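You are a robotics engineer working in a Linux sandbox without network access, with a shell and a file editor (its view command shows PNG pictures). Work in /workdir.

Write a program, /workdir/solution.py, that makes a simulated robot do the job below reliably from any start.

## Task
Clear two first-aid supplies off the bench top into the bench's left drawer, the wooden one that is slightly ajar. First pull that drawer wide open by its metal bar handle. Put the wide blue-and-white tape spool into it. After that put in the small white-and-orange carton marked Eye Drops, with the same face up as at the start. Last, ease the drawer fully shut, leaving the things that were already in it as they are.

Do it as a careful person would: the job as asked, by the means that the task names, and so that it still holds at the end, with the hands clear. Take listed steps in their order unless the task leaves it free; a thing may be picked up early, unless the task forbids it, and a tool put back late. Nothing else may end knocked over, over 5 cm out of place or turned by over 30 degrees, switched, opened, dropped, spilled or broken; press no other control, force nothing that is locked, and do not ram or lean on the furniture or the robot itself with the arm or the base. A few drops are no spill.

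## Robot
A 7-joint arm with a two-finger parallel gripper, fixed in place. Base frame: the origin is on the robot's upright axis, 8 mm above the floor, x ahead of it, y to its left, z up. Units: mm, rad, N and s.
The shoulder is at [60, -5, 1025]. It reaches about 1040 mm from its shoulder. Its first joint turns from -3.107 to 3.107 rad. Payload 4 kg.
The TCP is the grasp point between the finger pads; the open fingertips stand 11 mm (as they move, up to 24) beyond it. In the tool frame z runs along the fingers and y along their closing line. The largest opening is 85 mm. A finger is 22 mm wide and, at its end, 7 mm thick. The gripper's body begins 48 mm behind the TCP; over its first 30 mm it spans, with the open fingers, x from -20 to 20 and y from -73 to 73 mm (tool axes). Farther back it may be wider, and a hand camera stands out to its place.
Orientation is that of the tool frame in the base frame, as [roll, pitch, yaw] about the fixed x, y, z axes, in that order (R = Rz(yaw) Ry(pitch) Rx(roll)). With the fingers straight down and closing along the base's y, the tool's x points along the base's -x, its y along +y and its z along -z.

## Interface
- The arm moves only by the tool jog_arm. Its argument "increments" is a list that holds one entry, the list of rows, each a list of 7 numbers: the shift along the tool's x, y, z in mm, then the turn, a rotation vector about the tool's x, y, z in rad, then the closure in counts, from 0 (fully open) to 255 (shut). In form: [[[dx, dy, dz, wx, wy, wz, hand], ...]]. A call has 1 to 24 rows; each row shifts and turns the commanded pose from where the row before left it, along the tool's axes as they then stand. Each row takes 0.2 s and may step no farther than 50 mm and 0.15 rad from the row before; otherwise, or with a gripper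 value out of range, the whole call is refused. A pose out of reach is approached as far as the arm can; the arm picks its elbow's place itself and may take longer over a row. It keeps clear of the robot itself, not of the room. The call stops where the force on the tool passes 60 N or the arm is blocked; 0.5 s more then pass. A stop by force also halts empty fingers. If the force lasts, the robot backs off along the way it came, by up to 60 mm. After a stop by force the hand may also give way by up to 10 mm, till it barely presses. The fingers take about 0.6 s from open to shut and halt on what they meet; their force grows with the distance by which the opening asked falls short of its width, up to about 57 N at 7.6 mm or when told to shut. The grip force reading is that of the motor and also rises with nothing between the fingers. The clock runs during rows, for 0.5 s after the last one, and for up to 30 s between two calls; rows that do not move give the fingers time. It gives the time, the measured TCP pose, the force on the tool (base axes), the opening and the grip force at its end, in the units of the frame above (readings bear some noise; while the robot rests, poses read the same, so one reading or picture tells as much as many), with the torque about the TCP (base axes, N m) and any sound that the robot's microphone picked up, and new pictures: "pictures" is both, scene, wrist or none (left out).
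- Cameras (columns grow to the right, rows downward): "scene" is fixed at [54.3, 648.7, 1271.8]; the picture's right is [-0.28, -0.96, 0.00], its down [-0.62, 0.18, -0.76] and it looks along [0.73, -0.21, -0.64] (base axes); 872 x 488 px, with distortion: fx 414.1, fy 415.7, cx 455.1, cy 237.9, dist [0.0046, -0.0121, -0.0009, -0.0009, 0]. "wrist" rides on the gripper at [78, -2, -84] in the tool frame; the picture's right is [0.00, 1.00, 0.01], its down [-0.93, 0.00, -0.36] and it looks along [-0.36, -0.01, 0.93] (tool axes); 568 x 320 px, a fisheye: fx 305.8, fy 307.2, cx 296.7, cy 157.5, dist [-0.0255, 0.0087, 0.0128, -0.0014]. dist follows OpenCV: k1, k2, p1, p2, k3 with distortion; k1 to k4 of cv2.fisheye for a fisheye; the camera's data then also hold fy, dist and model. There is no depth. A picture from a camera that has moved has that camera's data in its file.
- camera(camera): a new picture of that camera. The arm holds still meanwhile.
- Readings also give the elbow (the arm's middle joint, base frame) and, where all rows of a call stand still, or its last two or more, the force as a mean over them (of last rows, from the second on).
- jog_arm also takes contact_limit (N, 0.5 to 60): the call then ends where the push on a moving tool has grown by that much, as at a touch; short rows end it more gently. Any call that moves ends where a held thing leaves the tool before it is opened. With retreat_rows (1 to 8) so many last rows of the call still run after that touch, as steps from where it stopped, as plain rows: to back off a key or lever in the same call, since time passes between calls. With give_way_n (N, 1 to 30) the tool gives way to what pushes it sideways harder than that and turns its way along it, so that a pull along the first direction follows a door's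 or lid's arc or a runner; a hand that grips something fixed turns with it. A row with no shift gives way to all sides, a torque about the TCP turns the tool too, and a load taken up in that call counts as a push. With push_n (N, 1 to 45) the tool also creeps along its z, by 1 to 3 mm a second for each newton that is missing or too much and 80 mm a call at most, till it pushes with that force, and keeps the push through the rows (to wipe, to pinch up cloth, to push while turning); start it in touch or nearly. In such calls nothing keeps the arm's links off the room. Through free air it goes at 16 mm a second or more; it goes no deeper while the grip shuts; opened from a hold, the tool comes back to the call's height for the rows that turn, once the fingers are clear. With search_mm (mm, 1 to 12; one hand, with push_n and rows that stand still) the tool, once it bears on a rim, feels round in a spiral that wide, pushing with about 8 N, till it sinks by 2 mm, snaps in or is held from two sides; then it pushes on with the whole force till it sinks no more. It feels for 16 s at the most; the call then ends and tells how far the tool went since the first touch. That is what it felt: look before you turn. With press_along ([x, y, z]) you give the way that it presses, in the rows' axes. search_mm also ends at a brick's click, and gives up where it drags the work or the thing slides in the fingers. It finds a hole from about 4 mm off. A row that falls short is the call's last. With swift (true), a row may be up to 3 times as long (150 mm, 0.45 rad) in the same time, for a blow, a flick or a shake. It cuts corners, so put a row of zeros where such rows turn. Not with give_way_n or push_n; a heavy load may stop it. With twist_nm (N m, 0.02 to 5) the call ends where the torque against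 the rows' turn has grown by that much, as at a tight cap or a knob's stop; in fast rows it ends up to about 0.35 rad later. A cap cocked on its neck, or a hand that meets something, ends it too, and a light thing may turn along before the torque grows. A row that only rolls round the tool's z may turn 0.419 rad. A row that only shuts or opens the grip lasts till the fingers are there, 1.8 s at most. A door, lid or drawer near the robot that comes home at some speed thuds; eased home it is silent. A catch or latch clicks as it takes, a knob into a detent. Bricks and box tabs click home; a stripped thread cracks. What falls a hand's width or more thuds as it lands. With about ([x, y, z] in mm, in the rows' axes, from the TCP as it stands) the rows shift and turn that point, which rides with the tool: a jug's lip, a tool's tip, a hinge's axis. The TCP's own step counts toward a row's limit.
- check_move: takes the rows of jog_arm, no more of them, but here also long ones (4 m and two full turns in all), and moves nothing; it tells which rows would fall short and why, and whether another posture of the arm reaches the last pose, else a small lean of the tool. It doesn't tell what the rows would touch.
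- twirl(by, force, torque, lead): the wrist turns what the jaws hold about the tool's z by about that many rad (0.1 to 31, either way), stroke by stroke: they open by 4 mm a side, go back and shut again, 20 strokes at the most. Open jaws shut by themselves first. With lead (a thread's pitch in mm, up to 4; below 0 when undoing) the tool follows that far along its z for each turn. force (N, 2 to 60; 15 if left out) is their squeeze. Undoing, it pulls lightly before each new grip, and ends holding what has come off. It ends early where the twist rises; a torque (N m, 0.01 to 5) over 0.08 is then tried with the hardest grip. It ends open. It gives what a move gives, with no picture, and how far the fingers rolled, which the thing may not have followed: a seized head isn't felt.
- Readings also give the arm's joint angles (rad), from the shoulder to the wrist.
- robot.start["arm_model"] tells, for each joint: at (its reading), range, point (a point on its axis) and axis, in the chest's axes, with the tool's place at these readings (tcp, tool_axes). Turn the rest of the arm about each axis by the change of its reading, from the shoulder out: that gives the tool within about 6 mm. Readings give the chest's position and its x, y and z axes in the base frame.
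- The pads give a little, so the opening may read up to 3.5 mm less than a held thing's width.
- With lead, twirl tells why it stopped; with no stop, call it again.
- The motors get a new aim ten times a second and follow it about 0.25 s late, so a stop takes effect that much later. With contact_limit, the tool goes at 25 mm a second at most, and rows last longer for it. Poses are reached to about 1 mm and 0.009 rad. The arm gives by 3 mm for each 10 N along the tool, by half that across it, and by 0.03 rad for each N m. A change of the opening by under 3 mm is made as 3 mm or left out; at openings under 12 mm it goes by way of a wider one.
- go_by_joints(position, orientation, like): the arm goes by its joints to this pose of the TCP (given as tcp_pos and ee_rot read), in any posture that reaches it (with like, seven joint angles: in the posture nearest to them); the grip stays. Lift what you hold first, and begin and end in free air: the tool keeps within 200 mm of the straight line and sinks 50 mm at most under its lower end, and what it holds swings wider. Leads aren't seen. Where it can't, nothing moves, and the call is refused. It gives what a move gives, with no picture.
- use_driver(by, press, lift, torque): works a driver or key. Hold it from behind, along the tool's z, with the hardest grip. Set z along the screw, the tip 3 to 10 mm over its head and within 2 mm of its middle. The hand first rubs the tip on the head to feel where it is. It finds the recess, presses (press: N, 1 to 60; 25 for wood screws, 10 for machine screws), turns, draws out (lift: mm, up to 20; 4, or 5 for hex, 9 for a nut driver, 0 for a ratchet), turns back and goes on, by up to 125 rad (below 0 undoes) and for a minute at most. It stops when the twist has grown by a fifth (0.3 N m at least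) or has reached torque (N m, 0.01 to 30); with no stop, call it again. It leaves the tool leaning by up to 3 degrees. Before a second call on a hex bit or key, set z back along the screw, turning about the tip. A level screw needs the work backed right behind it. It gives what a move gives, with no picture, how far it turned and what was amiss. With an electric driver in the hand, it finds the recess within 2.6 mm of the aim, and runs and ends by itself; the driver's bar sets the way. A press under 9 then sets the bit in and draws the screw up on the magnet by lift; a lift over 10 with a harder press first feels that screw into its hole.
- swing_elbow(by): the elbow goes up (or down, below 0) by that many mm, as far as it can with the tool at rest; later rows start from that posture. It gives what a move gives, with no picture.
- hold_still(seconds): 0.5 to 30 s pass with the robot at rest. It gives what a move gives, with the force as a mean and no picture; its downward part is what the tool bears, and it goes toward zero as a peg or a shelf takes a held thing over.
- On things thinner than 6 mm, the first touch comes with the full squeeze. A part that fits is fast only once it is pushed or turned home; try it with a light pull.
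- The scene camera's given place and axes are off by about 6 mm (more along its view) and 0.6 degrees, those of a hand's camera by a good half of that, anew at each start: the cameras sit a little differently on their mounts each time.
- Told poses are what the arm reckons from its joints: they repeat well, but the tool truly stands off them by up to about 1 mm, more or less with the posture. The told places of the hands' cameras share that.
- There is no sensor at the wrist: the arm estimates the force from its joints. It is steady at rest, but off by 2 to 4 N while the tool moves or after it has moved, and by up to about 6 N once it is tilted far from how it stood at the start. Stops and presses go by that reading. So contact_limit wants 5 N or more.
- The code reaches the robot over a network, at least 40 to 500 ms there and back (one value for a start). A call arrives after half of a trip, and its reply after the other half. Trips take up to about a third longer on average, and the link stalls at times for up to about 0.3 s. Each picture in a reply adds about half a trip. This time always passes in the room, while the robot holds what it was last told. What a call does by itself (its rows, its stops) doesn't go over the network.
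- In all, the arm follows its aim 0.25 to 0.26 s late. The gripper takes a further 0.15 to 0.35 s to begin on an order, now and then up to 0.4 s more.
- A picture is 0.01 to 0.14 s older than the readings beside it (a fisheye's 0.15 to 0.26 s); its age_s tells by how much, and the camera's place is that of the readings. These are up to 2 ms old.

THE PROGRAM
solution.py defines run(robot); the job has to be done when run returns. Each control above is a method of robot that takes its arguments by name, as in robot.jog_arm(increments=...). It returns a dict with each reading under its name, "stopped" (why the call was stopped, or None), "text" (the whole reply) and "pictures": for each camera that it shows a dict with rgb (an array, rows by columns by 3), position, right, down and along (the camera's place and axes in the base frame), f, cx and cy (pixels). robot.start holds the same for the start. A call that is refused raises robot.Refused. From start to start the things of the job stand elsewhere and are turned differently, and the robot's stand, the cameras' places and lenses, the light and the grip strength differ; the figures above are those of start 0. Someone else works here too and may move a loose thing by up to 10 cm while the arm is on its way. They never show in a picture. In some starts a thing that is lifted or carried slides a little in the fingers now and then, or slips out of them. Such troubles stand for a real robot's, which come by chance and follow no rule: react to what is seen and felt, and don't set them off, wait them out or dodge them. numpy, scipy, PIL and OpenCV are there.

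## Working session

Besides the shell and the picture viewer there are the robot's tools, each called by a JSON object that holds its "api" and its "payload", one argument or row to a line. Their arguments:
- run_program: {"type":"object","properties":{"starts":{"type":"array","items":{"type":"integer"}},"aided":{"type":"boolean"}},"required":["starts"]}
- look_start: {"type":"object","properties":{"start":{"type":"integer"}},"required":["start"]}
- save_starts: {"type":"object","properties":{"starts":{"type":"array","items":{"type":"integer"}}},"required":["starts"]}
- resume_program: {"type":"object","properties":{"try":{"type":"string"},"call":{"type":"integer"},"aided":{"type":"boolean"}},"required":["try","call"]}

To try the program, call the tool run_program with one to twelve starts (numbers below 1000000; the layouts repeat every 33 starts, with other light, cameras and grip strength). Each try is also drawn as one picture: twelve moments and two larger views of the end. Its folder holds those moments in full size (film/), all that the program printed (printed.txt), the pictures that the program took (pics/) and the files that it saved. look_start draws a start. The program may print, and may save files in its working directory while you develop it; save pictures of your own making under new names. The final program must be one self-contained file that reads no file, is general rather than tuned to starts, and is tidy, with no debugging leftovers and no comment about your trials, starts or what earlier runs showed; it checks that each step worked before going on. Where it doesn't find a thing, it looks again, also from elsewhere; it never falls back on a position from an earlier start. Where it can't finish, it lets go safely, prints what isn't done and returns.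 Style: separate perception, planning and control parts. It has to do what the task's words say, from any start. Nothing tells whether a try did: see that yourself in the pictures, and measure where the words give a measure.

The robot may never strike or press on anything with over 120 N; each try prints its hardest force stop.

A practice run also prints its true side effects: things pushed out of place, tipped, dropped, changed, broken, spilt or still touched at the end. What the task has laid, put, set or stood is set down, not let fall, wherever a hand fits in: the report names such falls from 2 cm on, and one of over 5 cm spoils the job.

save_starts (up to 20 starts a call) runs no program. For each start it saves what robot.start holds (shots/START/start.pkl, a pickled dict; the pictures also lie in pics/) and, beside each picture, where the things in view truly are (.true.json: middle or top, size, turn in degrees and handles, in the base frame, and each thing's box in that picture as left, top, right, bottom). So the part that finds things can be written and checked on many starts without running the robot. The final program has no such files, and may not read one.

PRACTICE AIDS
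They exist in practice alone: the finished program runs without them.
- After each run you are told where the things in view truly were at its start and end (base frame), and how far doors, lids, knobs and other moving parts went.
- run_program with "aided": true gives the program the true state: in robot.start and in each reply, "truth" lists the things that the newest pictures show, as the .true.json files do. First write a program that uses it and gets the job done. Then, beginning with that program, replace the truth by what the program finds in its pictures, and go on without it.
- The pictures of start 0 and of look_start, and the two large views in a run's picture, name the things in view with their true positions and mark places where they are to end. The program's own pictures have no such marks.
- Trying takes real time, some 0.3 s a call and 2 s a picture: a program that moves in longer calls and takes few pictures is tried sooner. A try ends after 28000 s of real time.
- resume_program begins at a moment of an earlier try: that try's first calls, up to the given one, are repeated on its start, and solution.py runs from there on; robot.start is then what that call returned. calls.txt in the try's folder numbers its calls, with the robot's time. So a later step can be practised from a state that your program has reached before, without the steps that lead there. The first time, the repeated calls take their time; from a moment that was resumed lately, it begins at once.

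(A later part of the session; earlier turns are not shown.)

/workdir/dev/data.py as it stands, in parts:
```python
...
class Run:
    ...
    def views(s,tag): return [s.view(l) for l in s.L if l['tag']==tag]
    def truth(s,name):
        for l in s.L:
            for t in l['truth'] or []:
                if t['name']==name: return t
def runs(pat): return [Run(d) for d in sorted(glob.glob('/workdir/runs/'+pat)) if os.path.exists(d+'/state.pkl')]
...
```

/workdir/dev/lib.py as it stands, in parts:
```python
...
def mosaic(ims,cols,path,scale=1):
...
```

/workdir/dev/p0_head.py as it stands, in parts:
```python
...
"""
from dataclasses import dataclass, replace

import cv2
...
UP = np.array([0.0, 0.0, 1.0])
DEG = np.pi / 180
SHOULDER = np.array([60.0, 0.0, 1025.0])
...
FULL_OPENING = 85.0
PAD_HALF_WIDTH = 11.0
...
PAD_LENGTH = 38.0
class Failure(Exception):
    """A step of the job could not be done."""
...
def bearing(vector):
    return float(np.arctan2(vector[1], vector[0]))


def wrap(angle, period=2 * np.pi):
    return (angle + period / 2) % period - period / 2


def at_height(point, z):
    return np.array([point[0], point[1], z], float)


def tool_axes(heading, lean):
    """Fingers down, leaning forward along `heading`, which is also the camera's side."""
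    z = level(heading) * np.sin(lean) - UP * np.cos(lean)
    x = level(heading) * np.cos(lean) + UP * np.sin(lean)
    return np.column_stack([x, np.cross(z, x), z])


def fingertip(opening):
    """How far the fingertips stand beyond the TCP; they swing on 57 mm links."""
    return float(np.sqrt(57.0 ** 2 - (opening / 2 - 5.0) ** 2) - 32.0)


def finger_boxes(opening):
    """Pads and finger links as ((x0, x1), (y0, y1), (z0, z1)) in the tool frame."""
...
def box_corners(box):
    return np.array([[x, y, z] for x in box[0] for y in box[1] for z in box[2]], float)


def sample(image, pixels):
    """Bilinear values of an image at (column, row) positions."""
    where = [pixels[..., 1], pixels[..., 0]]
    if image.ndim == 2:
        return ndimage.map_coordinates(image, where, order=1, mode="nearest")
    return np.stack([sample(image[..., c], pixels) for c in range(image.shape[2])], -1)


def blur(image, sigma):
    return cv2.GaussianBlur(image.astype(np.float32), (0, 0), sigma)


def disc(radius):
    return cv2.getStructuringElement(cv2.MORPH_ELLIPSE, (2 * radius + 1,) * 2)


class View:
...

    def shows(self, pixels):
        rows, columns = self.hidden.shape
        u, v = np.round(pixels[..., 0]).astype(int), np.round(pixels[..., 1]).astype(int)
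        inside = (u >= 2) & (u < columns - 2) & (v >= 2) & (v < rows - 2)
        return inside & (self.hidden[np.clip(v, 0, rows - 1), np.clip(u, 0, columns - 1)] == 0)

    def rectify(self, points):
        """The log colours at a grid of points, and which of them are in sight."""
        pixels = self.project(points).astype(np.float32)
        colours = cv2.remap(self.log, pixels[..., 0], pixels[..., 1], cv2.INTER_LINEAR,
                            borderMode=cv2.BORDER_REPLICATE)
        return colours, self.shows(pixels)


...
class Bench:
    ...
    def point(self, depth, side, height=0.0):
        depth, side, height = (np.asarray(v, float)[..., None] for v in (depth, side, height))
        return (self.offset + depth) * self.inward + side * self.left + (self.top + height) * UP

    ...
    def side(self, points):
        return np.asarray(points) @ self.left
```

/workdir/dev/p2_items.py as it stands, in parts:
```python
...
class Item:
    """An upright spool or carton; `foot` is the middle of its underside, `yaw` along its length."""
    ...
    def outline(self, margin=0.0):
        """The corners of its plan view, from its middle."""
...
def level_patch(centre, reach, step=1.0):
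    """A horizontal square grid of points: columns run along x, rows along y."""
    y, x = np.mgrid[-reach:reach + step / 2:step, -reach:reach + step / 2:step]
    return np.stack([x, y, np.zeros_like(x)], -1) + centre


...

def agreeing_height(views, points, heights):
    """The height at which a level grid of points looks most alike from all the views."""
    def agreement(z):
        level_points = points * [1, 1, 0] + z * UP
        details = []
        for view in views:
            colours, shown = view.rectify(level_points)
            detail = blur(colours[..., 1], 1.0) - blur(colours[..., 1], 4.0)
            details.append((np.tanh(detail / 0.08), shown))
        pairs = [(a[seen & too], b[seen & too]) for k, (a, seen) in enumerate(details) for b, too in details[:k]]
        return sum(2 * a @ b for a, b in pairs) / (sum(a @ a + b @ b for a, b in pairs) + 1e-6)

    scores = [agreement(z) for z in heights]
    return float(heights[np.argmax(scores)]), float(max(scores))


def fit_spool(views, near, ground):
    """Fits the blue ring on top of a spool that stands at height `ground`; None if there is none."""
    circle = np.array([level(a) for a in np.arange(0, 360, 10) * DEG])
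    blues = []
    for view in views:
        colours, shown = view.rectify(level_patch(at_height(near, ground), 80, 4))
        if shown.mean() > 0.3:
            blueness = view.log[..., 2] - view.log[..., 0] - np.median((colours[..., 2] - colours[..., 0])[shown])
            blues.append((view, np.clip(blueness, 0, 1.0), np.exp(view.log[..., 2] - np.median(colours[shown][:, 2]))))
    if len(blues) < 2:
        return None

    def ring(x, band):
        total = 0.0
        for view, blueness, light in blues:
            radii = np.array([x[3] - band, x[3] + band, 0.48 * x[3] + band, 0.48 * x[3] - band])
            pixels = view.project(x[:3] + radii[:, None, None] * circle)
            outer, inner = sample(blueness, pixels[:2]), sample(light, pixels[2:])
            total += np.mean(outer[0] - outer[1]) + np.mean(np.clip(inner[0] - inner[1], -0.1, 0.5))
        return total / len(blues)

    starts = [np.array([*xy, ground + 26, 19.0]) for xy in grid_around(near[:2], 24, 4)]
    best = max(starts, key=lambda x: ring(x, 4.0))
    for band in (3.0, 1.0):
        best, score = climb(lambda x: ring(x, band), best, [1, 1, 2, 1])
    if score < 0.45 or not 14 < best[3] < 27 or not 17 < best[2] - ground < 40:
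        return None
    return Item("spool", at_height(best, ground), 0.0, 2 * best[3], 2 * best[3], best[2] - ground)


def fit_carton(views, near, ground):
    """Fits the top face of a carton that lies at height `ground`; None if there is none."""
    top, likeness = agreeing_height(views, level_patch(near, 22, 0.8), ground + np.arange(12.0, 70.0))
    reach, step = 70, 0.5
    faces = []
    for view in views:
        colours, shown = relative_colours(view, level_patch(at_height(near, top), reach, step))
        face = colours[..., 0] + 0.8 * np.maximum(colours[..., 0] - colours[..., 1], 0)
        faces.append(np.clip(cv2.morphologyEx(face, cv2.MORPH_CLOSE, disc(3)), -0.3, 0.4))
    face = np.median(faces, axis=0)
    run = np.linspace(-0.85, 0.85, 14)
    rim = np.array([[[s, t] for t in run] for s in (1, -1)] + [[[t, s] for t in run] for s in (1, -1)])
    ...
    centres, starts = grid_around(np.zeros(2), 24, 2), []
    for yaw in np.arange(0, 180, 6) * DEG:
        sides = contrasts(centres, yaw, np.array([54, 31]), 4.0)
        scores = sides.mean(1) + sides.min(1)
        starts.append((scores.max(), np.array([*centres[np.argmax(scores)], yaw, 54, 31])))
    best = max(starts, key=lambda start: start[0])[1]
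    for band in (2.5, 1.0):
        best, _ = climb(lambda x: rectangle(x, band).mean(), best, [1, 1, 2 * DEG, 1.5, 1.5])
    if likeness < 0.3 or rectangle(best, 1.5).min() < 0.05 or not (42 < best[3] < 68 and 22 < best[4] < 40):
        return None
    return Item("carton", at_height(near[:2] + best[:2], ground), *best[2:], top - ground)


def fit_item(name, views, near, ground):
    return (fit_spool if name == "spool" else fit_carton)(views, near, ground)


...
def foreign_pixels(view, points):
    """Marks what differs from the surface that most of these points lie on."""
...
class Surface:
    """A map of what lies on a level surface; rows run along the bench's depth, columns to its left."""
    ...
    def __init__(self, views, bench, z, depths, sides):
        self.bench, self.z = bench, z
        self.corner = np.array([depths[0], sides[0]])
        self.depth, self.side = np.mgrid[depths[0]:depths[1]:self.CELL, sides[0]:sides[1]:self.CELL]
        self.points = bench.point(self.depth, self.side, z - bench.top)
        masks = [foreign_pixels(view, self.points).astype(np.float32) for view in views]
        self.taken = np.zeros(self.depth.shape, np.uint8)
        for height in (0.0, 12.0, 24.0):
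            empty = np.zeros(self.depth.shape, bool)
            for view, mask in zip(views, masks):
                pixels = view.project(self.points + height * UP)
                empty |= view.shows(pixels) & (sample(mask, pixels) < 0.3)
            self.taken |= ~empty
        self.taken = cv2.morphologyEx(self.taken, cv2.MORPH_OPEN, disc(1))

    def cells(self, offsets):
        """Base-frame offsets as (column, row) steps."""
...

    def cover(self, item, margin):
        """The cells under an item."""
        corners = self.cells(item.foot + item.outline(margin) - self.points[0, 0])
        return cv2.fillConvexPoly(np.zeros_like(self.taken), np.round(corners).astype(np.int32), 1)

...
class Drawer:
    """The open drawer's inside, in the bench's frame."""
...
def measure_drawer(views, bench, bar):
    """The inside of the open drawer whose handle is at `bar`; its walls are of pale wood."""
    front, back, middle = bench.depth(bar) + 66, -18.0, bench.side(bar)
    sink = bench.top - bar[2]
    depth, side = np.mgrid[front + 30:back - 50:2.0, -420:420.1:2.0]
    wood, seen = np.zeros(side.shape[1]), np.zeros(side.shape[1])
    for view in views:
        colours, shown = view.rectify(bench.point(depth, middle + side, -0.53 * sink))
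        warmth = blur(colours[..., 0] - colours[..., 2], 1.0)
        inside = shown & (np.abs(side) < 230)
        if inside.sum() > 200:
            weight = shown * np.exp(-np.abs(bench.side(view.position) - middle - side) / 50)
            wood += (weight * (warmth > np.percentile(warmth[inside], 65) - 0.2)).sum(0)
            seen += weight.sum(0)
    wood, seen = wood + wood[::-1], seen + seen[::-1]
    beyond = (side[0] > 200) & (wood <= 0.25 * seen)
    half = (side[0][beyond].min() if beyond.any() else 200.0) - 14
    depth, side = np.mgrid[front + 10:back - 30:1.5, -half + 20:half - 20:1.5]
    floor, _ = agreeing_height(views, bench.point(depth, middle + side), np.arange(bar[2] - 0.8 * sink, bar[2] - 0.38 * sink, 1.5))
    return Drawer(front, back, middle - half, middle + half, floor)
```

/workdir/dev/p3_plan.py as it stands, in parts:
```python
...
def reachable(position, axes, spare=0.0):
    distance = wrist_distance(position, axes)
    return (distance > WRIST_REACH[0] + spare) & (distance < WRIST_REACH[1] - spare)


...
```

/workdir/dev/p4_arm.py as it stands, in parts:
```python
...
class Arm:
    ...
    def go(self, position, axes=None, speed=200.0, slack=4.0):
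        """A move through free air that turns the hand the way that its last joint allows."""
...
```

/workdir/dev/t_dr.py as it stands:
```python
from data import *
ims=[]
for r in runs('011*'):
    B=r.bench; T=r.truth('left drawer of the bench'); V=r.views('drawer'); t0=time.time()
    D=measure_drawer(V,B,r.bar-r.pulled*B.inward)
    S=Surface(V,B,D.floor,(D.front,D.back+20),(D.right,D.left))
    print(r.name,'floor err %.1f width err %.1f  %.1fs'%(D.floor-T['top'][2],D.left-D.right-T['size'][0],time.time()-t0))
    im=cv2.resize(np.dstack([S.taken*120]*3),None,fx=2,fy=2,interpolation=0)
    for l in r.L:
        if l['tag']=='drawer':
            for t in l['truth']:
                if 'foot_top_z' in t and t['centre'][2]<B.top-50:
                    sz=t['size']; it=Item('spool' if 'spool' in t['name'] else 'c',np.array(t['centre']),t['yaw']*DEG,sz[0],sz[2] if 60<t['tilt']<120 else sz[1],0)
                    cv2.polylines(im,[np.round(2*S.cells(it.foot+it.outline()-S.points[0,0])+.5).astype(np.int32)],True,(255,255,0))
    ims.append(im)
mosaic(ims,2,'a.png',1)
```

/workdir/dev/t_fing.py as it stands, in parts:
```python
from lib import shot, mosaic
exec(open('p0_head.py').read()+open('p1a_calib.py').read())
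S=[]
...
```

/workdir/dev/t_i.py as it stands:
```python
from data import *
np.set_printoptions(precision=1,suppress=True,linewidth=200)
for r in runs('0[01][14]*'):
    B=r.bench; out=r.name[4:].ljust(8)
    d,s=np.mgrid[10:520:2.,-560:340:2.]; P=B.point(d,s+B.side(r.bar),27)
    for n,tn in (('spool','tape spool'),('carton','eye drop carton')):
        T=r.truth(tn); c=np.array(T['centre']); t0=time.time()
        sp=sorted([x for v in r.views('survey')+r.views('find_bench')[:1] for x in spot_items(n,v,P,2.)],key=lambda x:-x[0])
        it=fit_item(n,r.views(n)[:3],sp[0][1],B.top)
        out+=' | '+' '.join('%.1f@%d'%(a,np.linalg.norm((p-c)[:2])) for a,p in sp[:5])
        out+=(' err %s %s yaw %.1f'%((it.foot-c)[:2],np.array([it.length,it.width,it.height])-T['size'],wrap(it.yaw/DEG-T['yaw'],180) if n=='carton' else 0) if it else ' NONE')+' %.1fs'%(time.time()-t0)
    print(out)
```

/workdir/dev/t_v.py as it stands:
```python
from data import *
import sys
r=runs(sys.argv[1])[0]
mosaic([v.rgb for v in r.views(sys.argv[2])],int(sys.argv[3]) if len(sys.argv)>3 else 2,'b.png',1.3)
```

View /workdir/pics/b.png

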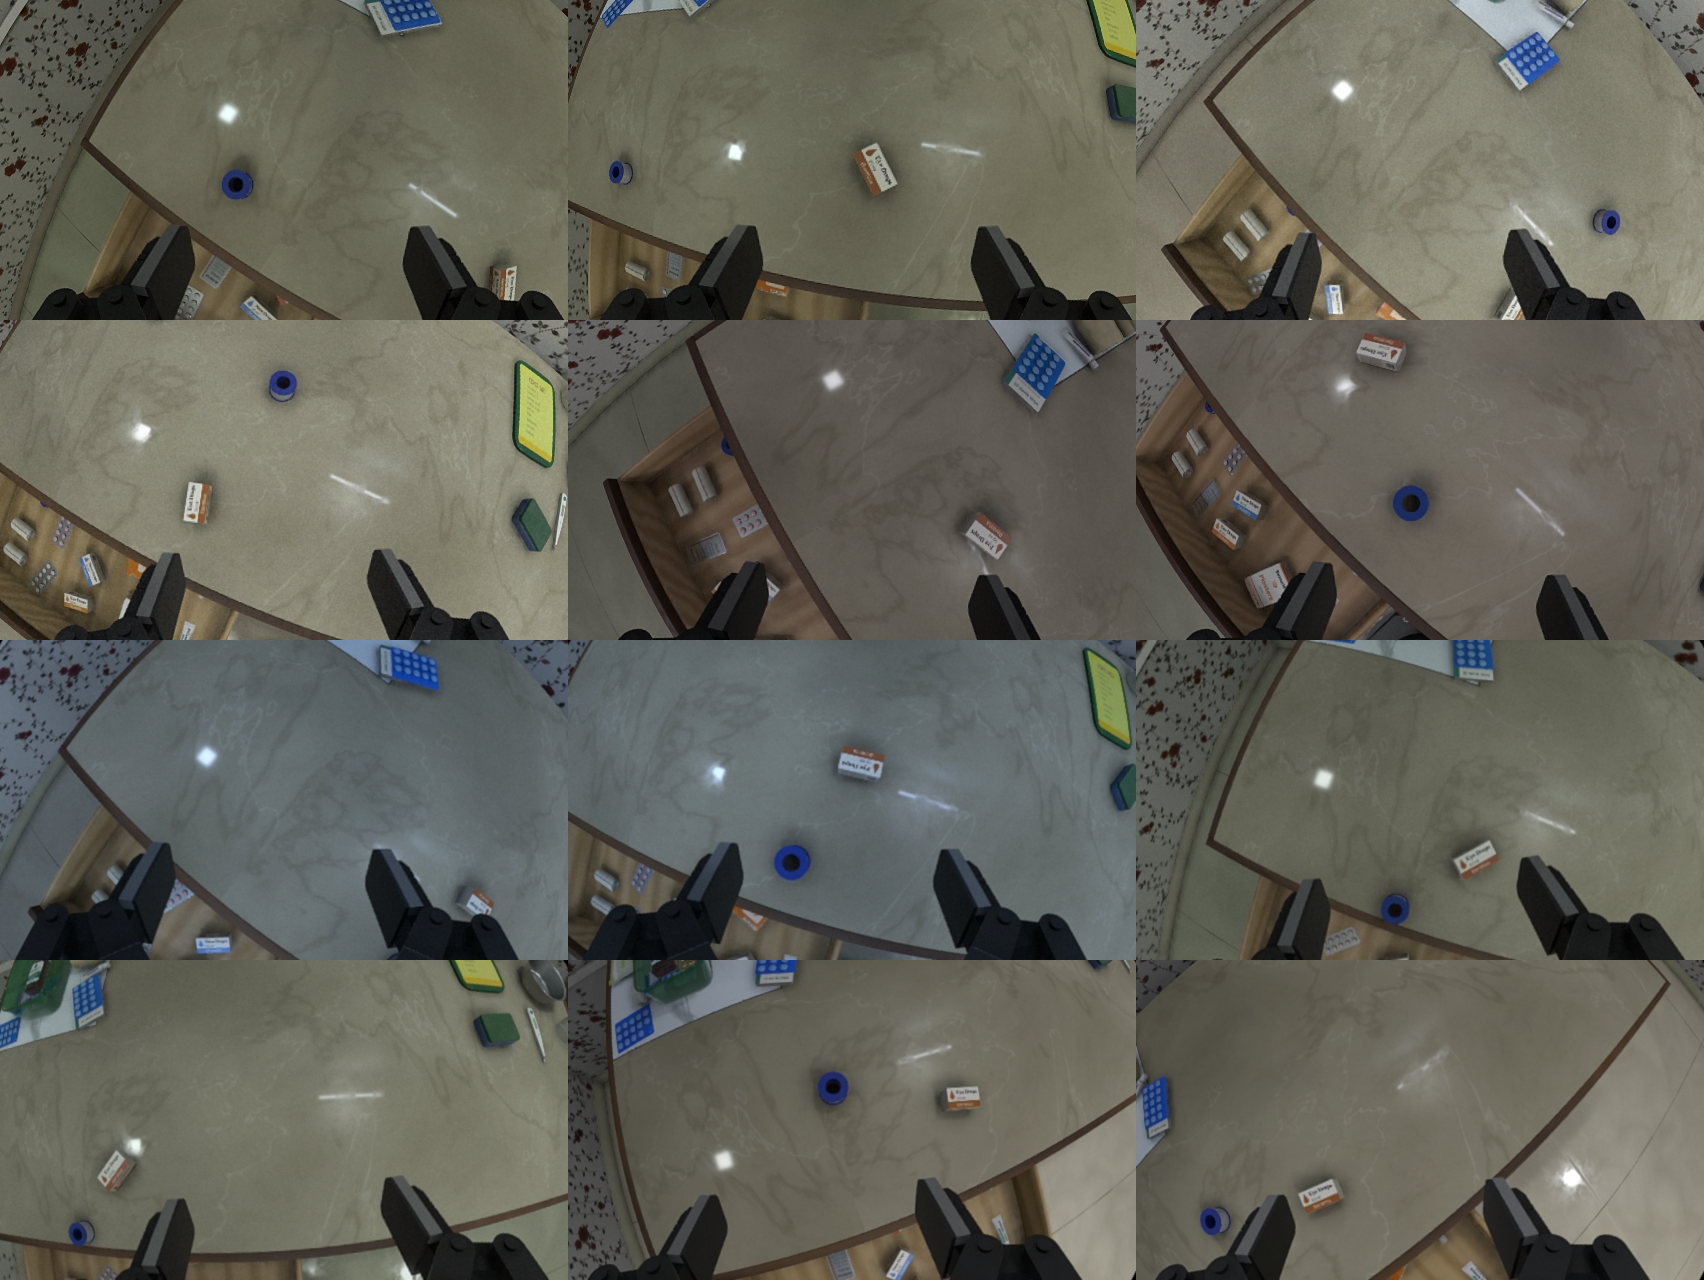

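```bash
cd /workdir/dev && python3 - <<'E'
import re
s=open('p2_items.py').read()
a=s.index('def agreeing_height'); b=s.index('def fit_spool')
s=s[:a]+'''def agreeing_height(views, points, heights):
    """The height at which a level grid of points looks most alike from all views, and how alike."""
    def detail(view, z):
        colours, shown = view.rectify(points * [1, 1, 0] + z * UP)
        light = colours[..., 1] * shown
        fine, coarse = (blur(light, sigma) / (blur(shown, sigma) + 1e-4) for sigma in (1.0, 3.0))
        return np.tanh((fine - coarse) / 0.04), blur(shown, 3.0) > 0.9

    def agreement(z):
        details = [detail(view, z) for view in views]
        pairs = [(a[seen & too], b[seen & too]) for (a, seen), (b, too) in combinations(details, 2)]
        return sum(2 * a @ b for a, b in pairs) / (sum(a @ a + b @ b for a, b in pairs) + 1e-6)

    scores = [agreement(z) for z in heights]
    return float(heights[np.argmax(scores)]), float(max(scores))


'''+s[b:]
a=s.index('    depth, side = np.mgrid[front + 10')
s=s[:a]+'''    depth, side = np.mgrid[front + 10:back - 30:2.0, -half + 20:half - 20:2.0]
    points = bench.point(depth, middle + side, -1.5 * sink)
    bare = [view.without(cv2.dilate(foreign_pixels(view, points), disc(3))) for view in views]
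    floor, likeness = agreeing_height(bare, points, bench.top - np.arange(1.25 * sink, 1.8 * sink, 1.5))
    if likeness < 0.4:
        raise Failure("the drawer's floor was not made out")
    return Drawer(front, back, middle - half, middle + half, floor)


'''
s=s.replace('''        self.taken = cv2.morphologyEx(self.taken, cv2.MORPH_OPEN, disc(1))

    def cells''','''        self.taken = cv2.morphologyEx(self.taken, cv2.MORPH_OPEN, disc(1))

    def cells''')
open('p2_items.py','w').write(s)
s=open('p0_head.py').read()
s=s.replace('from dataclasses import dataclass, replace\n','from copy import copy\nfrom dataclasses import dataclass, replace\nfrom itertools import combinations\n')
s=s.replace('''    def shows(self, pixels):''','''    def without(self, mask):
        """The same view with these pixels hidden too."""
        view = copy(self)
        view.hidden = self.hidden | mask
        return view

    def shows(self, pixels):''')
open('p0_head.py','w').write(s)
E
python3 t_dr.py; python3 t_i.py; python3 t_v.py 004_start22 carton
```

```text
011_start0 floor err -0.6 width err -6.0  0.8s
011_start1 floor err -0.8 width err -7.0  0.7s
011_start12 floor err 0.4 width err -9.0  0.9s
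011_start16 floor err 1.4 width err -9.0  0.9s
011_start20 floor err 1.7 width err -11.0  0.7s
011_start3 floor err 0.7 width err -9.0  0.8s
011_start30 floor err -1.0 width err -10.0  0.7s
011_start4 floor err 0.9 width err -8.0  0.7s
011_start7 floor err 0.3 width err -12.0  0.9s
011_start9 floor err -0.4 width err -10.0  1.0s
start22  | 1.0@9 1.0@7 1.0@5 1.0@3 1.0@19 err [-1.4 -4.7] [ 1.8  1.8 -0.8] yaw 0.0 0.2s | 1.1@10 1.1@8 1.1@8 1.1@7 NONE 0.3s
start23  | 1.0@6 1.0@6 1.0@3 1.0@4 1.0@5 err [-1.8 -0.7] [1.2 1.2 0.8] yaw 0.0 0.2s | 1.1@9 1.1@12 1.1@11 err [-2.3 -0.4] [-0.5  1.   0. ] yaw -0.8 0.3s
start5   | 1.0@4 1.0@4 1.0@5 1.0@2 1.0@2 err [-1.7 -0.8] [1.  1.  1.4] yaw 0.0 0.2s | 1.1@4 1.0@8 1.0@11 0.7@16 NONE 0.3s
start0   | 1.0@3 1.0@0 1.0@1 1.0@6 1.0@2 err [-0.9  1. ] [1. 1. 0.] yaw 0.0 0.2s | 1.1@9 0.4@19 err [-0.4  0.7] [ 0.1 -0.4  1. ] yaw 1.0 0.3s
start1   | 1.0@5 1.0@2 1.0@1 1.0@1 1.0@0 err [-0.1 -0.4] [1.4 1.4 0.6] yaw 0.0 0.2s | 1.0@10 1.0@8 1.0@6 1.0@4 1.0@12 err [-0.6 -0.1] [-0.5 -0.1  1. ] yaw -0.4 0.3s
start12  | 1.0@1 1.0@3 1.0@0 1.0@1 1.0@17 err [ 0.5 -0.1] [1.6 1.6 0. ] yaw 0.0 0.2s | 1.1@11 1.1@13 1.0@8 1.0@8 1.0@9 err [-1.5  1.4] [-0.5  2.7  0. ] yaw 1.4 0.3s
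start16  | 1.0@4 1.0@1 1.0@2 1.0@4 1.0@1 err [0.3 0.5] [1. 1. 2.] yaw 0.0 0.2s | 1.1@12 1.1@14 err [0.  0.9] [-0.6 -0.9  3. ] yaw -0.4 0.3s
start20  | 0.8@2 0.8@1 0.8@10 err [-0.8  0.4] [1.  1.  1.4] yaw 0.0 0.2s | 1.0@9 1.0@13 1.0@11 1.0@10 1.0@22 err [-0.2  0.5] [0.2 0.1 1. ] yaw 0.2 0.3s
start3   | 1.0@5 1.0@6 1.0@3 1.0@3 1.0@4 err [-0.9 -0.5] [1.  1.  0.4] yaw 0.0 0.2s | 1.0@8 1.0@6 1.0@4 1.0@10 1.0@11 err [-0.2 -0.3] [-0.2  1.2  1. ] yaw -0.4 0.3s
start30  | 1.0@6 1.0@4 1.0@2 1.0@7 1.0@5 err [1.1 1.7] [ 1.8  1.8 -0.6] yaw 0.0 0.2s | 1.0@4 0.8@24 0.8@23 0.8@23 0.8@22 err [0.5 1.5] [-0.3  0.3  0. ] yaw 0.0 0.3s
start4   | 1.0@3 1.0@3 1.0@4 1.0@2 1.0@1 err [-0.9 -0.9] [2.  2.  2.2] yaw 0.0 0.2s | 1.1@11 1.0@10 err [-1.3  0.6] [-0.5 -0.   2. ] yaw -0.4 0.3s
start7   | 1.0@6 1.0@7 1.0@9 1.0@3 1.0@3 err [ 1.5 -1. ] [2.  2.  2.4] yaw 0.0 0.2s | 1.0@17 0.9@14 err [ 2.3 -1. ] [-0.3 -0.1  3. ] yaw 0.0 0.3s
start9   | 1.0@2 1.0@2 1.0@0 1.0@1 1.0@3 err [ 0.1 -0.5] [1.4 1.4 0.8] yaw 0.0 0.2s | 1.1@12 1.0@42 1.0@44 0.9@20 0.9@20 err [ 0.7 -0.4] [-0.5 -0.2  1. ] yaw -0.4 0.3s
```

View /workdir/pics/a.png

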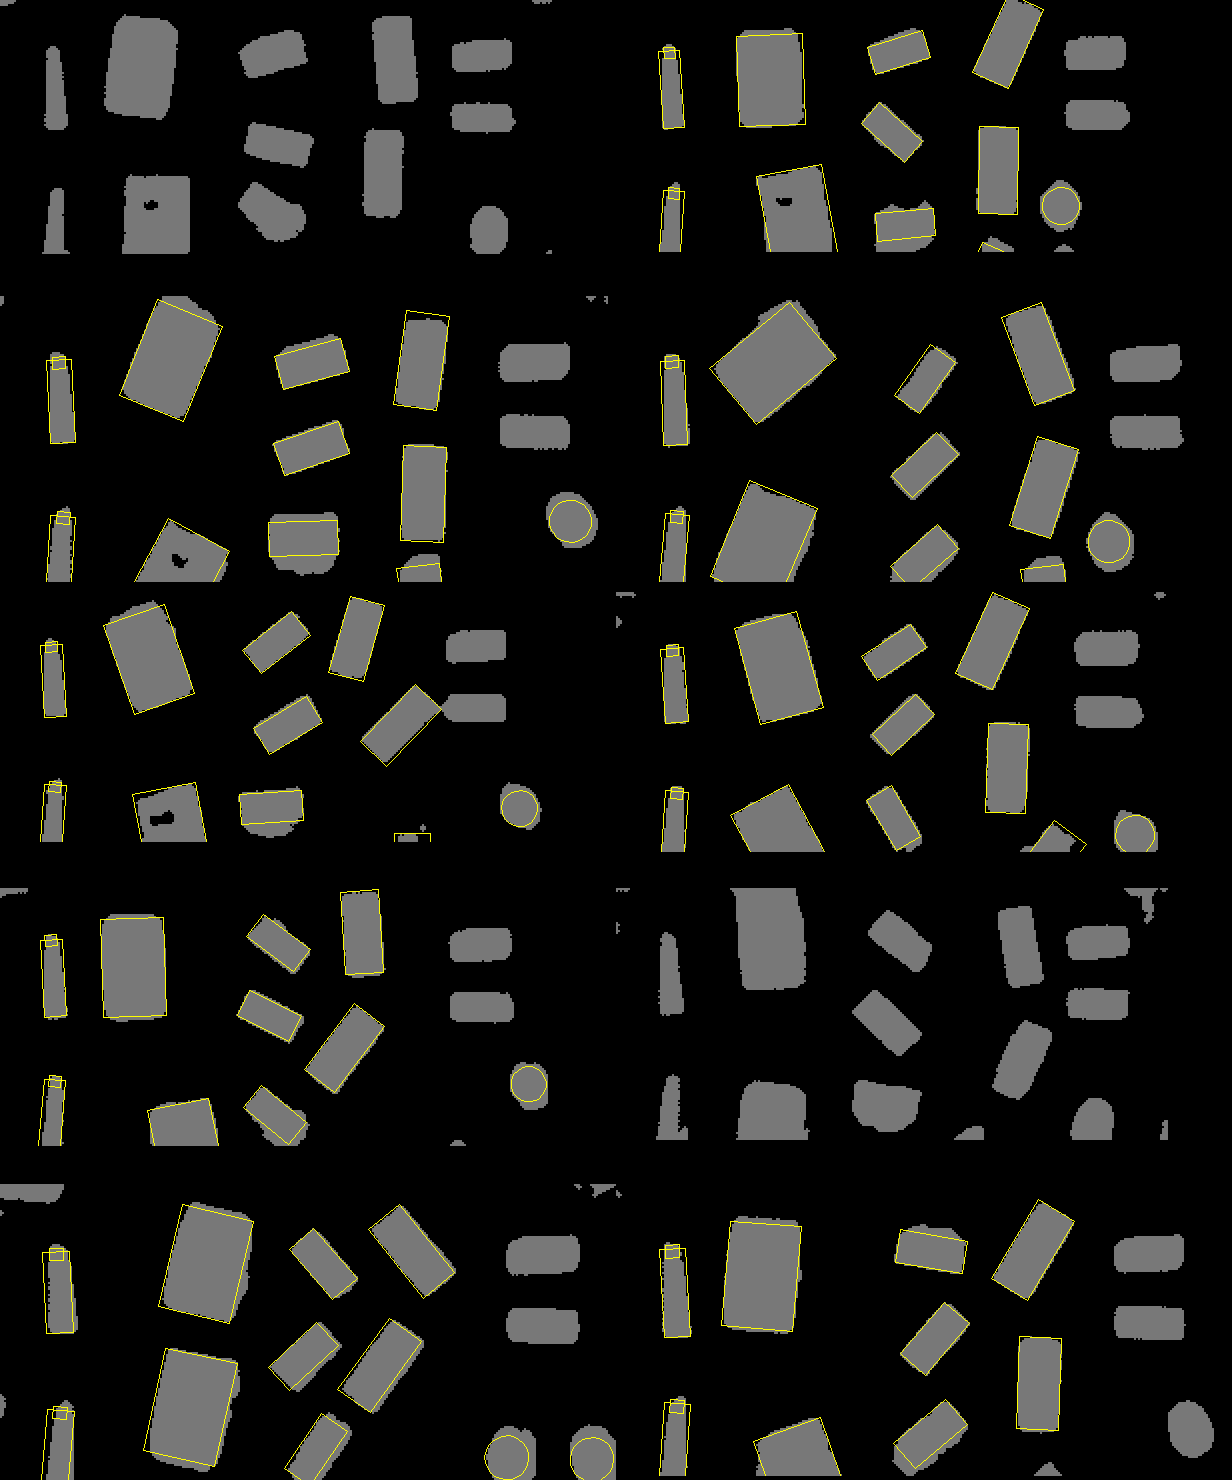

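View /workdir/pics/b.png

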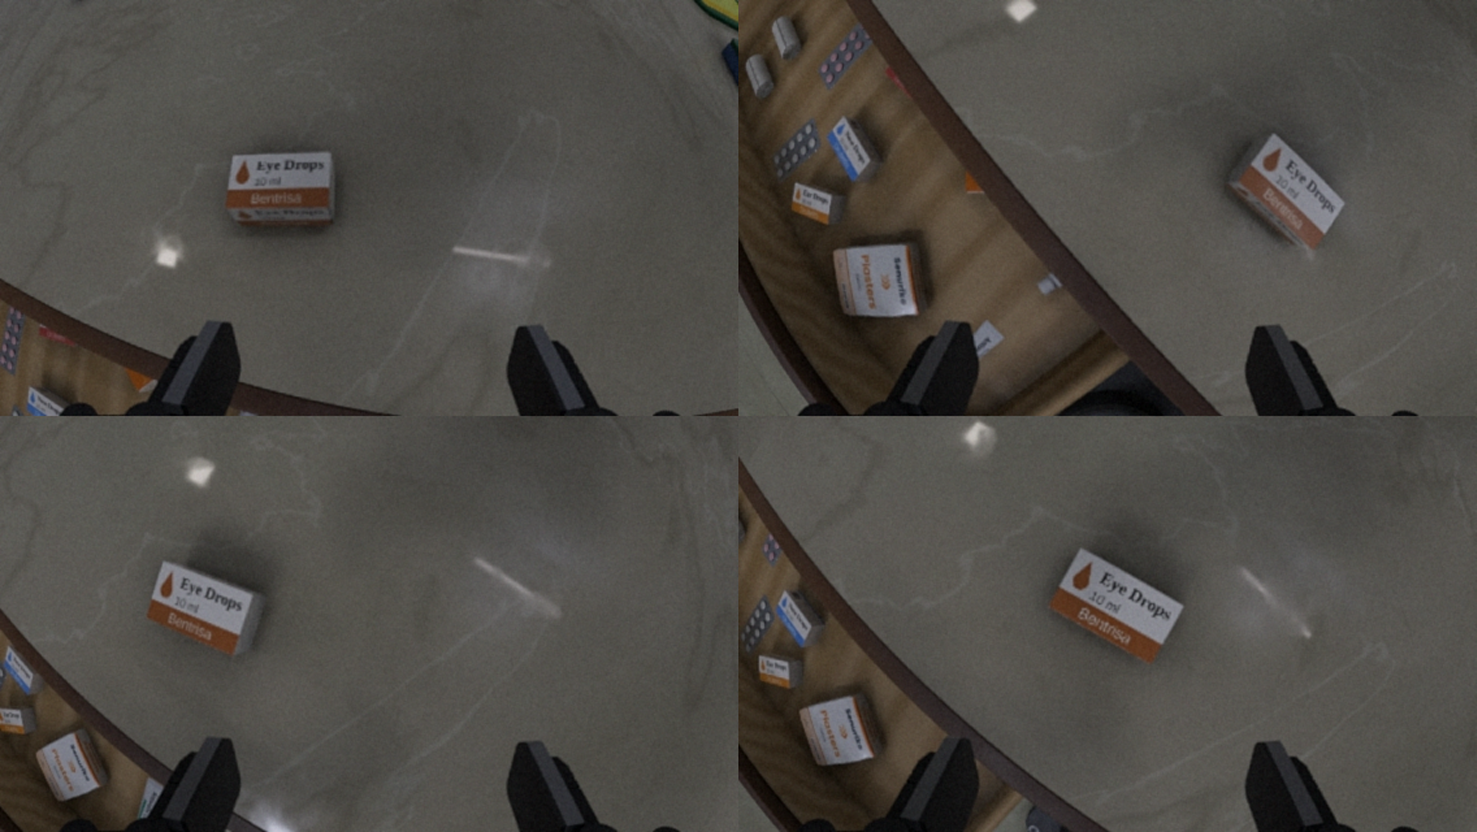

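```bash
cd /workdir/dev && cat > t_c.py <<'E'
from data import *
for r in runs('0[01][14]*'):
    B=r.bench; T=r.truth('eye drop carton'); c=np.array(T['centre'])+[6,6,0]
    out=[agreeing_height(r.views('carton')[:3],level_patch(c,re,st),B.top+np.arange(12.,70)) for re,st in ((22,.8),(30,1.5),(34,2))]
    print(r.name,['%.1f %.2f'%(z-T['foot_top_z'][1],q) for z,q in out])
E
python3 t_c.py
```

```text
004_start22 ['2.1 0.25', '0.1 0.36', '0.1 0.41']
004_start23 ['-1.5 0.75', '-2.5 0.65', '-2.5 0.59']
004_start5 ['-8.6 0.29', '3.4 0.48', '3.4 0.58']
011_start0 ['0.8 0.78', '0.8 0.70', '-0.2 0.69']
011_start1 ['0.0 0.82', '0.0 0.71', '0.0 0.63']
011_start12 ['-0.2 0.91', '-0.2 0.83', '-1.2 0.80']
011_start16 ['0.2 0.76', '0.2 0.70', '-0.8 0.67']
011_start20 ['-0.4 0.81', '-0.4 0.65', '-0.4 0.60']
011_start3 ['0.9 0.82', '0.9 0.64', '0.9 0.60']
011_start30 ['-0.1 0.74', '-0.1 0.61', '-0.1 0.50']
011_start4 ['-0.9 0.68', '-0.9 0.64', '-0.9 0.62']
011_start7 ['0.8 0.79', '0.8 0.67', '-0.2 0.59']
011_start9 ['-0.3 0.71', '-0.3 0.64', '-0.3 0.60']
```

```bash
cd /workdir/dev && python3 - <<'E'
s=open('p2_items.py').read()
s=s.replace('''def fit_spool(views, near, ground):
    """Fits the blue ring on top of a spool that stands at height `ground`; None if there is none."""''','''def fit_spool(views, near, ground, height=None):
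    """Fits the blue ring on top of a spool that stands at level `ground`; None if there is none."""''')
s=s.replace("    if len(blues) < 2:\n","    if len(blues) < (1 if height else 2):\n")
s=s.replace("np.array([*xy, ground + 26, 19.0])","np.array([*xy, ground + (height or 26), 19.0])")
s=s.replace("best, [1, 1, 2, 1])","best, [1, 1, 0 if height else 2, 1])")
s=s.replace('''    return Item("spool", at_height(best, ground), 0.0, 2 * best[3], 2 * best[3], best[2] - ground)''','''    across = 2 * best[3] - 1.0          # the blue bleeds outward in the picture
    return Item("spool", at_height(best, ground), 0.0, across, across, best[2] - ground)''')
s=s.replace('''def fit_carton(views, near, ground):
    """Fits the top face of a carton that lies at height `ground`; None if there is none."""
    top, likeness = agreeing_height(views, level_patch(near, 22, 0.8), ground + np.arange(12.0, 70.0))
''','''def fit_carton(views, near, ground, height=None):
    """Fits the top face of a carton that lies at level `ground`; None if there is none."""
    if height:
        top, likeness = ground + height, 1.0
    else:
        top, likeness = agreeing_height(views, level_patch(near, 30, 1.5), ground + np.arange(12.0, 70.0))
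''')
s=s.replace("if likeness < 0.3 or","if likeness < 0.25 or")
s=s.replace('''def fit_item(name, views, near, ground):
    return (fit_spool if name == "spool" else fit_carton)(views, near, ground)''','''def fit_item(name, views, near, ground, height=None):
    """Measures an item close to `near`; one view is enough where its height is known."""
    return (fit_spool if name == "spool" else fit_carton)(views, near, ground, height)''')
open('p2_items.py','w').write(s)
E
cat > p3b_plan.py <<'E'
# ---------------------------------------------------------------------------
# Planning: grasps and places
# ---------------------------------------------------------------------------

HAND_BOXES = [((-20, 20), (-70, 70), (-100, -48)),      # knuckles
              ((-38, 38), (-45, 45), (-150, -78)),      # palm
              ((-57, -38), (-25, 25), (-125, -88)),     # cable box
              ((38, 105), (-30, 30), (-122, -80)),      # camera
              ((-48, 80), (-48, 48), (-170, -145)),     # flange
              ((-48, 48), (-48, 48), (-350, -170))]     # wrist
TIP_CLEARANCE = 5.0       # between the fingertips and what the item stands on
GRIP_HEIGHT = 18.0        # where the pads' middle line meets the item's axis
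CLUTTER_HEIGHT = 38.0     # lower parts of the hand have to keep off other things
MOST_LEAN = 64 * DEG
APPROACH_GAP = 24.0       # how much wider than the item the fingers come down
RELEASE_GAP = 8.0         # and how much wider they let go
GOOD_MARGIN = 14.0


@dataclass
class Grasp:
    """A hold on an upright item; `turn` is the tool's heading less the item's yaw."""
    turn: float
    lean: float
    width: float

    def pose(self, foot, heading):
        axes = tool_axes(heading, self.lean)
        beyond = (GRIP_HEIGHT - TIP_CLEARANCE - PAD_HALF_WIDTH * abs(np.sin(self.lean))) / np.cos(self.lean)
        return foot + GRIP_HEIGHT * UP + (beyond - fingertip(self.width)) * axes[:, 2], axes

    def hand(self, heading, gap):
        """Points on the hand's edges, from the item's foot, with the fingers `gap` wider than the item."""
        opening = min(self.width + gap, FULL_OPENING)
        tip, half = fingertip(opening), opening / 2
        backs = [((-PAD_HALF_WIDTH, PAD_HALF_WIDTH), (-half - 13, half + 13), (tip - PAD_LENGTH, tip - 7))]
        edges = [np.linspace(a, b, 12) for box in finger_boxes(opening) + backs + HAND_BOXES
                 for a, b in combinations(box_corners(box), 2) if np.count_nonzero(a != b) == 1]
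        position, axes = self.pose(np.zeros(3), heading)
        return np.concatenate(edges) @ axes.T + position


@dataclass
class Place:
    """Where an item's foot goes, the tool's heading there, and the room that is left all round."""
    foot: np.ndarray
    heading: float
    margin: float


def plan_grasp(item, surface, carry_height):
    """The most upright grasp within reach that keeps off other things, and the tool's heading."""
    outward = bearing(item.foot - SHOULDER)
    if item.name == "spool":
        options = [(outward + turn, 0.0, item.width, 0.0) for turn in np.arange(-90, 91, 15) * DEG]
    else:
        options = [(item.yaw + (90 * quarter + skew) * DEG, 90 * quarter * DEG,
                    item.length if quarter % 2 else item.width, 10 * (quarter % 2) + 3 * abs(skew))
                   for quarter in range(4) for skew in (0, -12, 12, -24, 24)]
    room = surface.room(without=item)
    best, best_cost = None, np.inf
    for heading, turn, width, cost in options:
        roll = abs(wrap(heading - outward)) / DEG
        for lean in np.arange(0, MOST_LEAN + DEG, 4 * DEG):
            grasp = Grasp(turn, lean, width)
            feet = np.array([item.foot, at_height(item.foot, carry_height)])
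            if roll < 105 and reachable(*grasp.pose(feet, heading), spare=5).all():
                hand = grasp.hand(heading, APPROACH_GAP)
                margin = sample(room, surface.cell_of(item.foot + hand[hand[:, 2] < CLUTTER_HEIGHT])).min()
                cost += lean / DEG + 0.05 * roll + 4 * max(0.0, 10 - margin)
                if cost < best_cost:
                    best, best_cost = (grasp, heading), cost
                break
    if best is None:
        raise Failure(f"the {item.name} is out of reach")
    return best


def wall_margins(surface, drawer, hand):
    """For each cell, how far the hand over it stays from the drawer's walls and the bench top."""
    bench = surface.bench
    low = hand[hand[:, 2] < bench.top - surface.z + 12]
    depths, sides = low @ bench.inward, low @ bench.left
    return np.minimum.reduce([surface.depth + depths.min() - drawer.front, drawer.back - surface.depth - depths.max(),
                              surface.side + sides.min() - drawer.right, drawer.left - surface.side - sides.max()])


def plan_place(item, grasp, surface, room, drawer=None, enough=GOOD_MARGIN):
    """The place with the most room, up to `enough`, for the item and the hand that lets it go."""
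    lifted = surface.points * [1, 1, 0] + (surface.bench.top + 60) * UP
    outward = np.arctan2(lifted[..., 1] - SHOULDER[1], lifted[..., 0] - SHOULDER[0])
    handy = reachable(*replace(grasp, lean=0.0).pose(lifted, 0.0), spare=20)
    way = np.linalg.norm(surface.points - item.foot, axis=-1)
    best, best_score = None, -np.inf
    for heading in surface.bench.yaw + np.arange(0, 360, 15) * DEG:
        hand = grasp.hand(heading, RELEASE_GAP)
        shapes = [surface.cells(points) for points in (hand[hand[:, 2] < CLUTTER_HEIGHT],
                                                       replace(item, yaw=heading - grasp.turn).outline())]
        reach = int(max(np.abs(shape).max() for shape in shapes)) + 2
        footprint = np.zeros((2 * reach + 1,) * 2, np.uint8)
        for shape in shapes:
            cv2.fillConvexPoly(footprint, cv2.convexHull(np.round(shape + reach).astype(np.int32)), 1)
        margins = cv2.erode(room, footprint)
        if drawer:
            margins = np.minimum(margins, wall_margins(surface, drawer, hand))
        roll = np.abs(wrap(heading - outward)) / DEG
        scores = np.minimum(margins, enough) + 0.1 * margins - 0.004 * way - 0.01 * roll
        scores[~(handy & (roll < 110) & reachable(*grasp.pose(lifted, heading), spare=20))] = -np.inf
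        cell = np.unravel_index(np.argmax(scores), scores.shape)
        if scores[cell] > best_score:
            best, best_score = Place(surface.points[cell], heading, float(margins[cell])), scores[cell]
    if best is None:
        raise Failure(f"no place for the {item.name} is within reach")
    return best


E
python3 - <<'E'
s=open('/workdir/dev/p2_items.py').read()
s=s.replace('''    def cover(self, item, margin):
        """The cells under an item."""
        corners = self.cells(item.foot + item.outline(margin) - self.points[0, 0])''','''    def cell_of(self, points):
        return self.cells(points - self.points[0, 0])

    def cover(self, item, margin):
        """The cells under an item."""
        corners = self.cell_of(item.foot + item.outline(margin))''')
open('/workdir/dev/p2_items.py','w').write(s)
E
cat > t_pl.py <<'E'
from data import *
ims=[]
def draw(im,S,it,g,p,col):
    it=replace(it,foot=p.foot,yaw=p.heading-g.turn); h=g.hand(p.heading,RELEASE_GAP)
    cv2.polylines(im,[np.round(2*S.cell_of(it.foot+it.outline())).astype(np.int32)],True,col)
    for q in np.round(2*S.cell_of(p.foot+h[h[:,2]<CLUTTER_HEIGHT])).astype(int): cv2.circle(im,tuple(map(int,q)),0,col)
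    return it
for r in runs('011*'):
    B=r.bench; V=r.views('drawer'); t0=time.time()
    D=measure_drawer(V,B,r.bar-r.pulled*B.inward)
    S=Surface(V,B,D.floor,(D.front,D.back),(D.right,D.left))
    its={n:fit_item(n,r.views(n)[:3],np.array(r.truth(tn)['centre']),B.top) for n,tn in (('spool','tape spool'),('carton','eye drop carton'))}
    im=cv2.resize(np.dstack([S.taken*120]*3),None,fx=2,fy=2,interpolation=0); out=r.name; prev=None
    for n in ('carton','spool'):
        it=its[n]; s0=B.side(r.bar)
        T=Surface(r.views('survey')+r.views(n),B,B.top,(-150,600),(s0-560,s0+340))
        g,h=plan_grasp(it,T,B.top+50)
        p=plan_place(it,g,S,S.room(besides=prev),D); g0=replace(g,lean=0.,width=it.width,turn=0.); p0=plan_place(it,g0,S,S.room(besides=prev),D)
        out+=' | %s lean %d turn %d margin %.1f upright %.1f'%(n,g.lean/DEG+.5,g.turn/DEG,p.margin,p0.margin)
        prev=draw(im,S,it,*((g,p) if p.margin>9 else (g0,p0)),(255,160,0) if n=='carton' else (80,160,255))
    print(out,'%.1fs'%(time.time()-t0)); ims.append(im)
mosaic(ims,2,'a.png',1)
E
python3 t_pl.py
```

```text
011_start0 | carton lean 4 turn 0 margin 14.4 upright 14.4 | spool lean 20 turn 0 margin 17.0 upright 20.9 2.4s
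011_start1 | carton lean 0 turn 180 margin 15.6 upright 15.6 | spool lean 24 turn 0 margin 10.0 upright 16.0 2.2s
011_start12 | carton lean 16 turn 270 margin 28.8 upright 26.0 | spool lean 0 turn 0 margin 27.2 upright 27.2 2.4s
011_start16 | carton lean 16 turn 270 margin 31.1 upright 34.9 | spool lean 0 turn 0 margin 15.6 upright 15.6 2.4s
011_start20 | carton lean 12 turn 270 margin 21.5 upright 15.2 | spool lean 0 turn 0 margin 19.7 upright 19.7 2.1s
011_start3 | carton lean 28 turn 270 margin 12.0 upright 14.5 | spool lean 28 turn 0 margin 8.0 upright 17.0 2.3s
011_start30 | carton lean 4 turn 0 margin 14.9 upright 16.0 | spool lean 12 turn 0 margin 18.1 upright 18.1 2.1s
011_start4 | carton lean 4 turn 0 margin 20.4 upright 20.4 | spool lean 0 turn 0 margin 19.3 upright 19.3 2.1s
011_start7 | carton lean 20 turn 270 margin 22.5 upright 19.8 | spool lean 28 turn 0 margin 15.2 upright 24.4 2.5s
011_start9 | carton lean 24 turn 180 margin 27.2 upright 29.1 | spool lean 24 turn 0 margin 12.6 upright 14.0 2.6s
```

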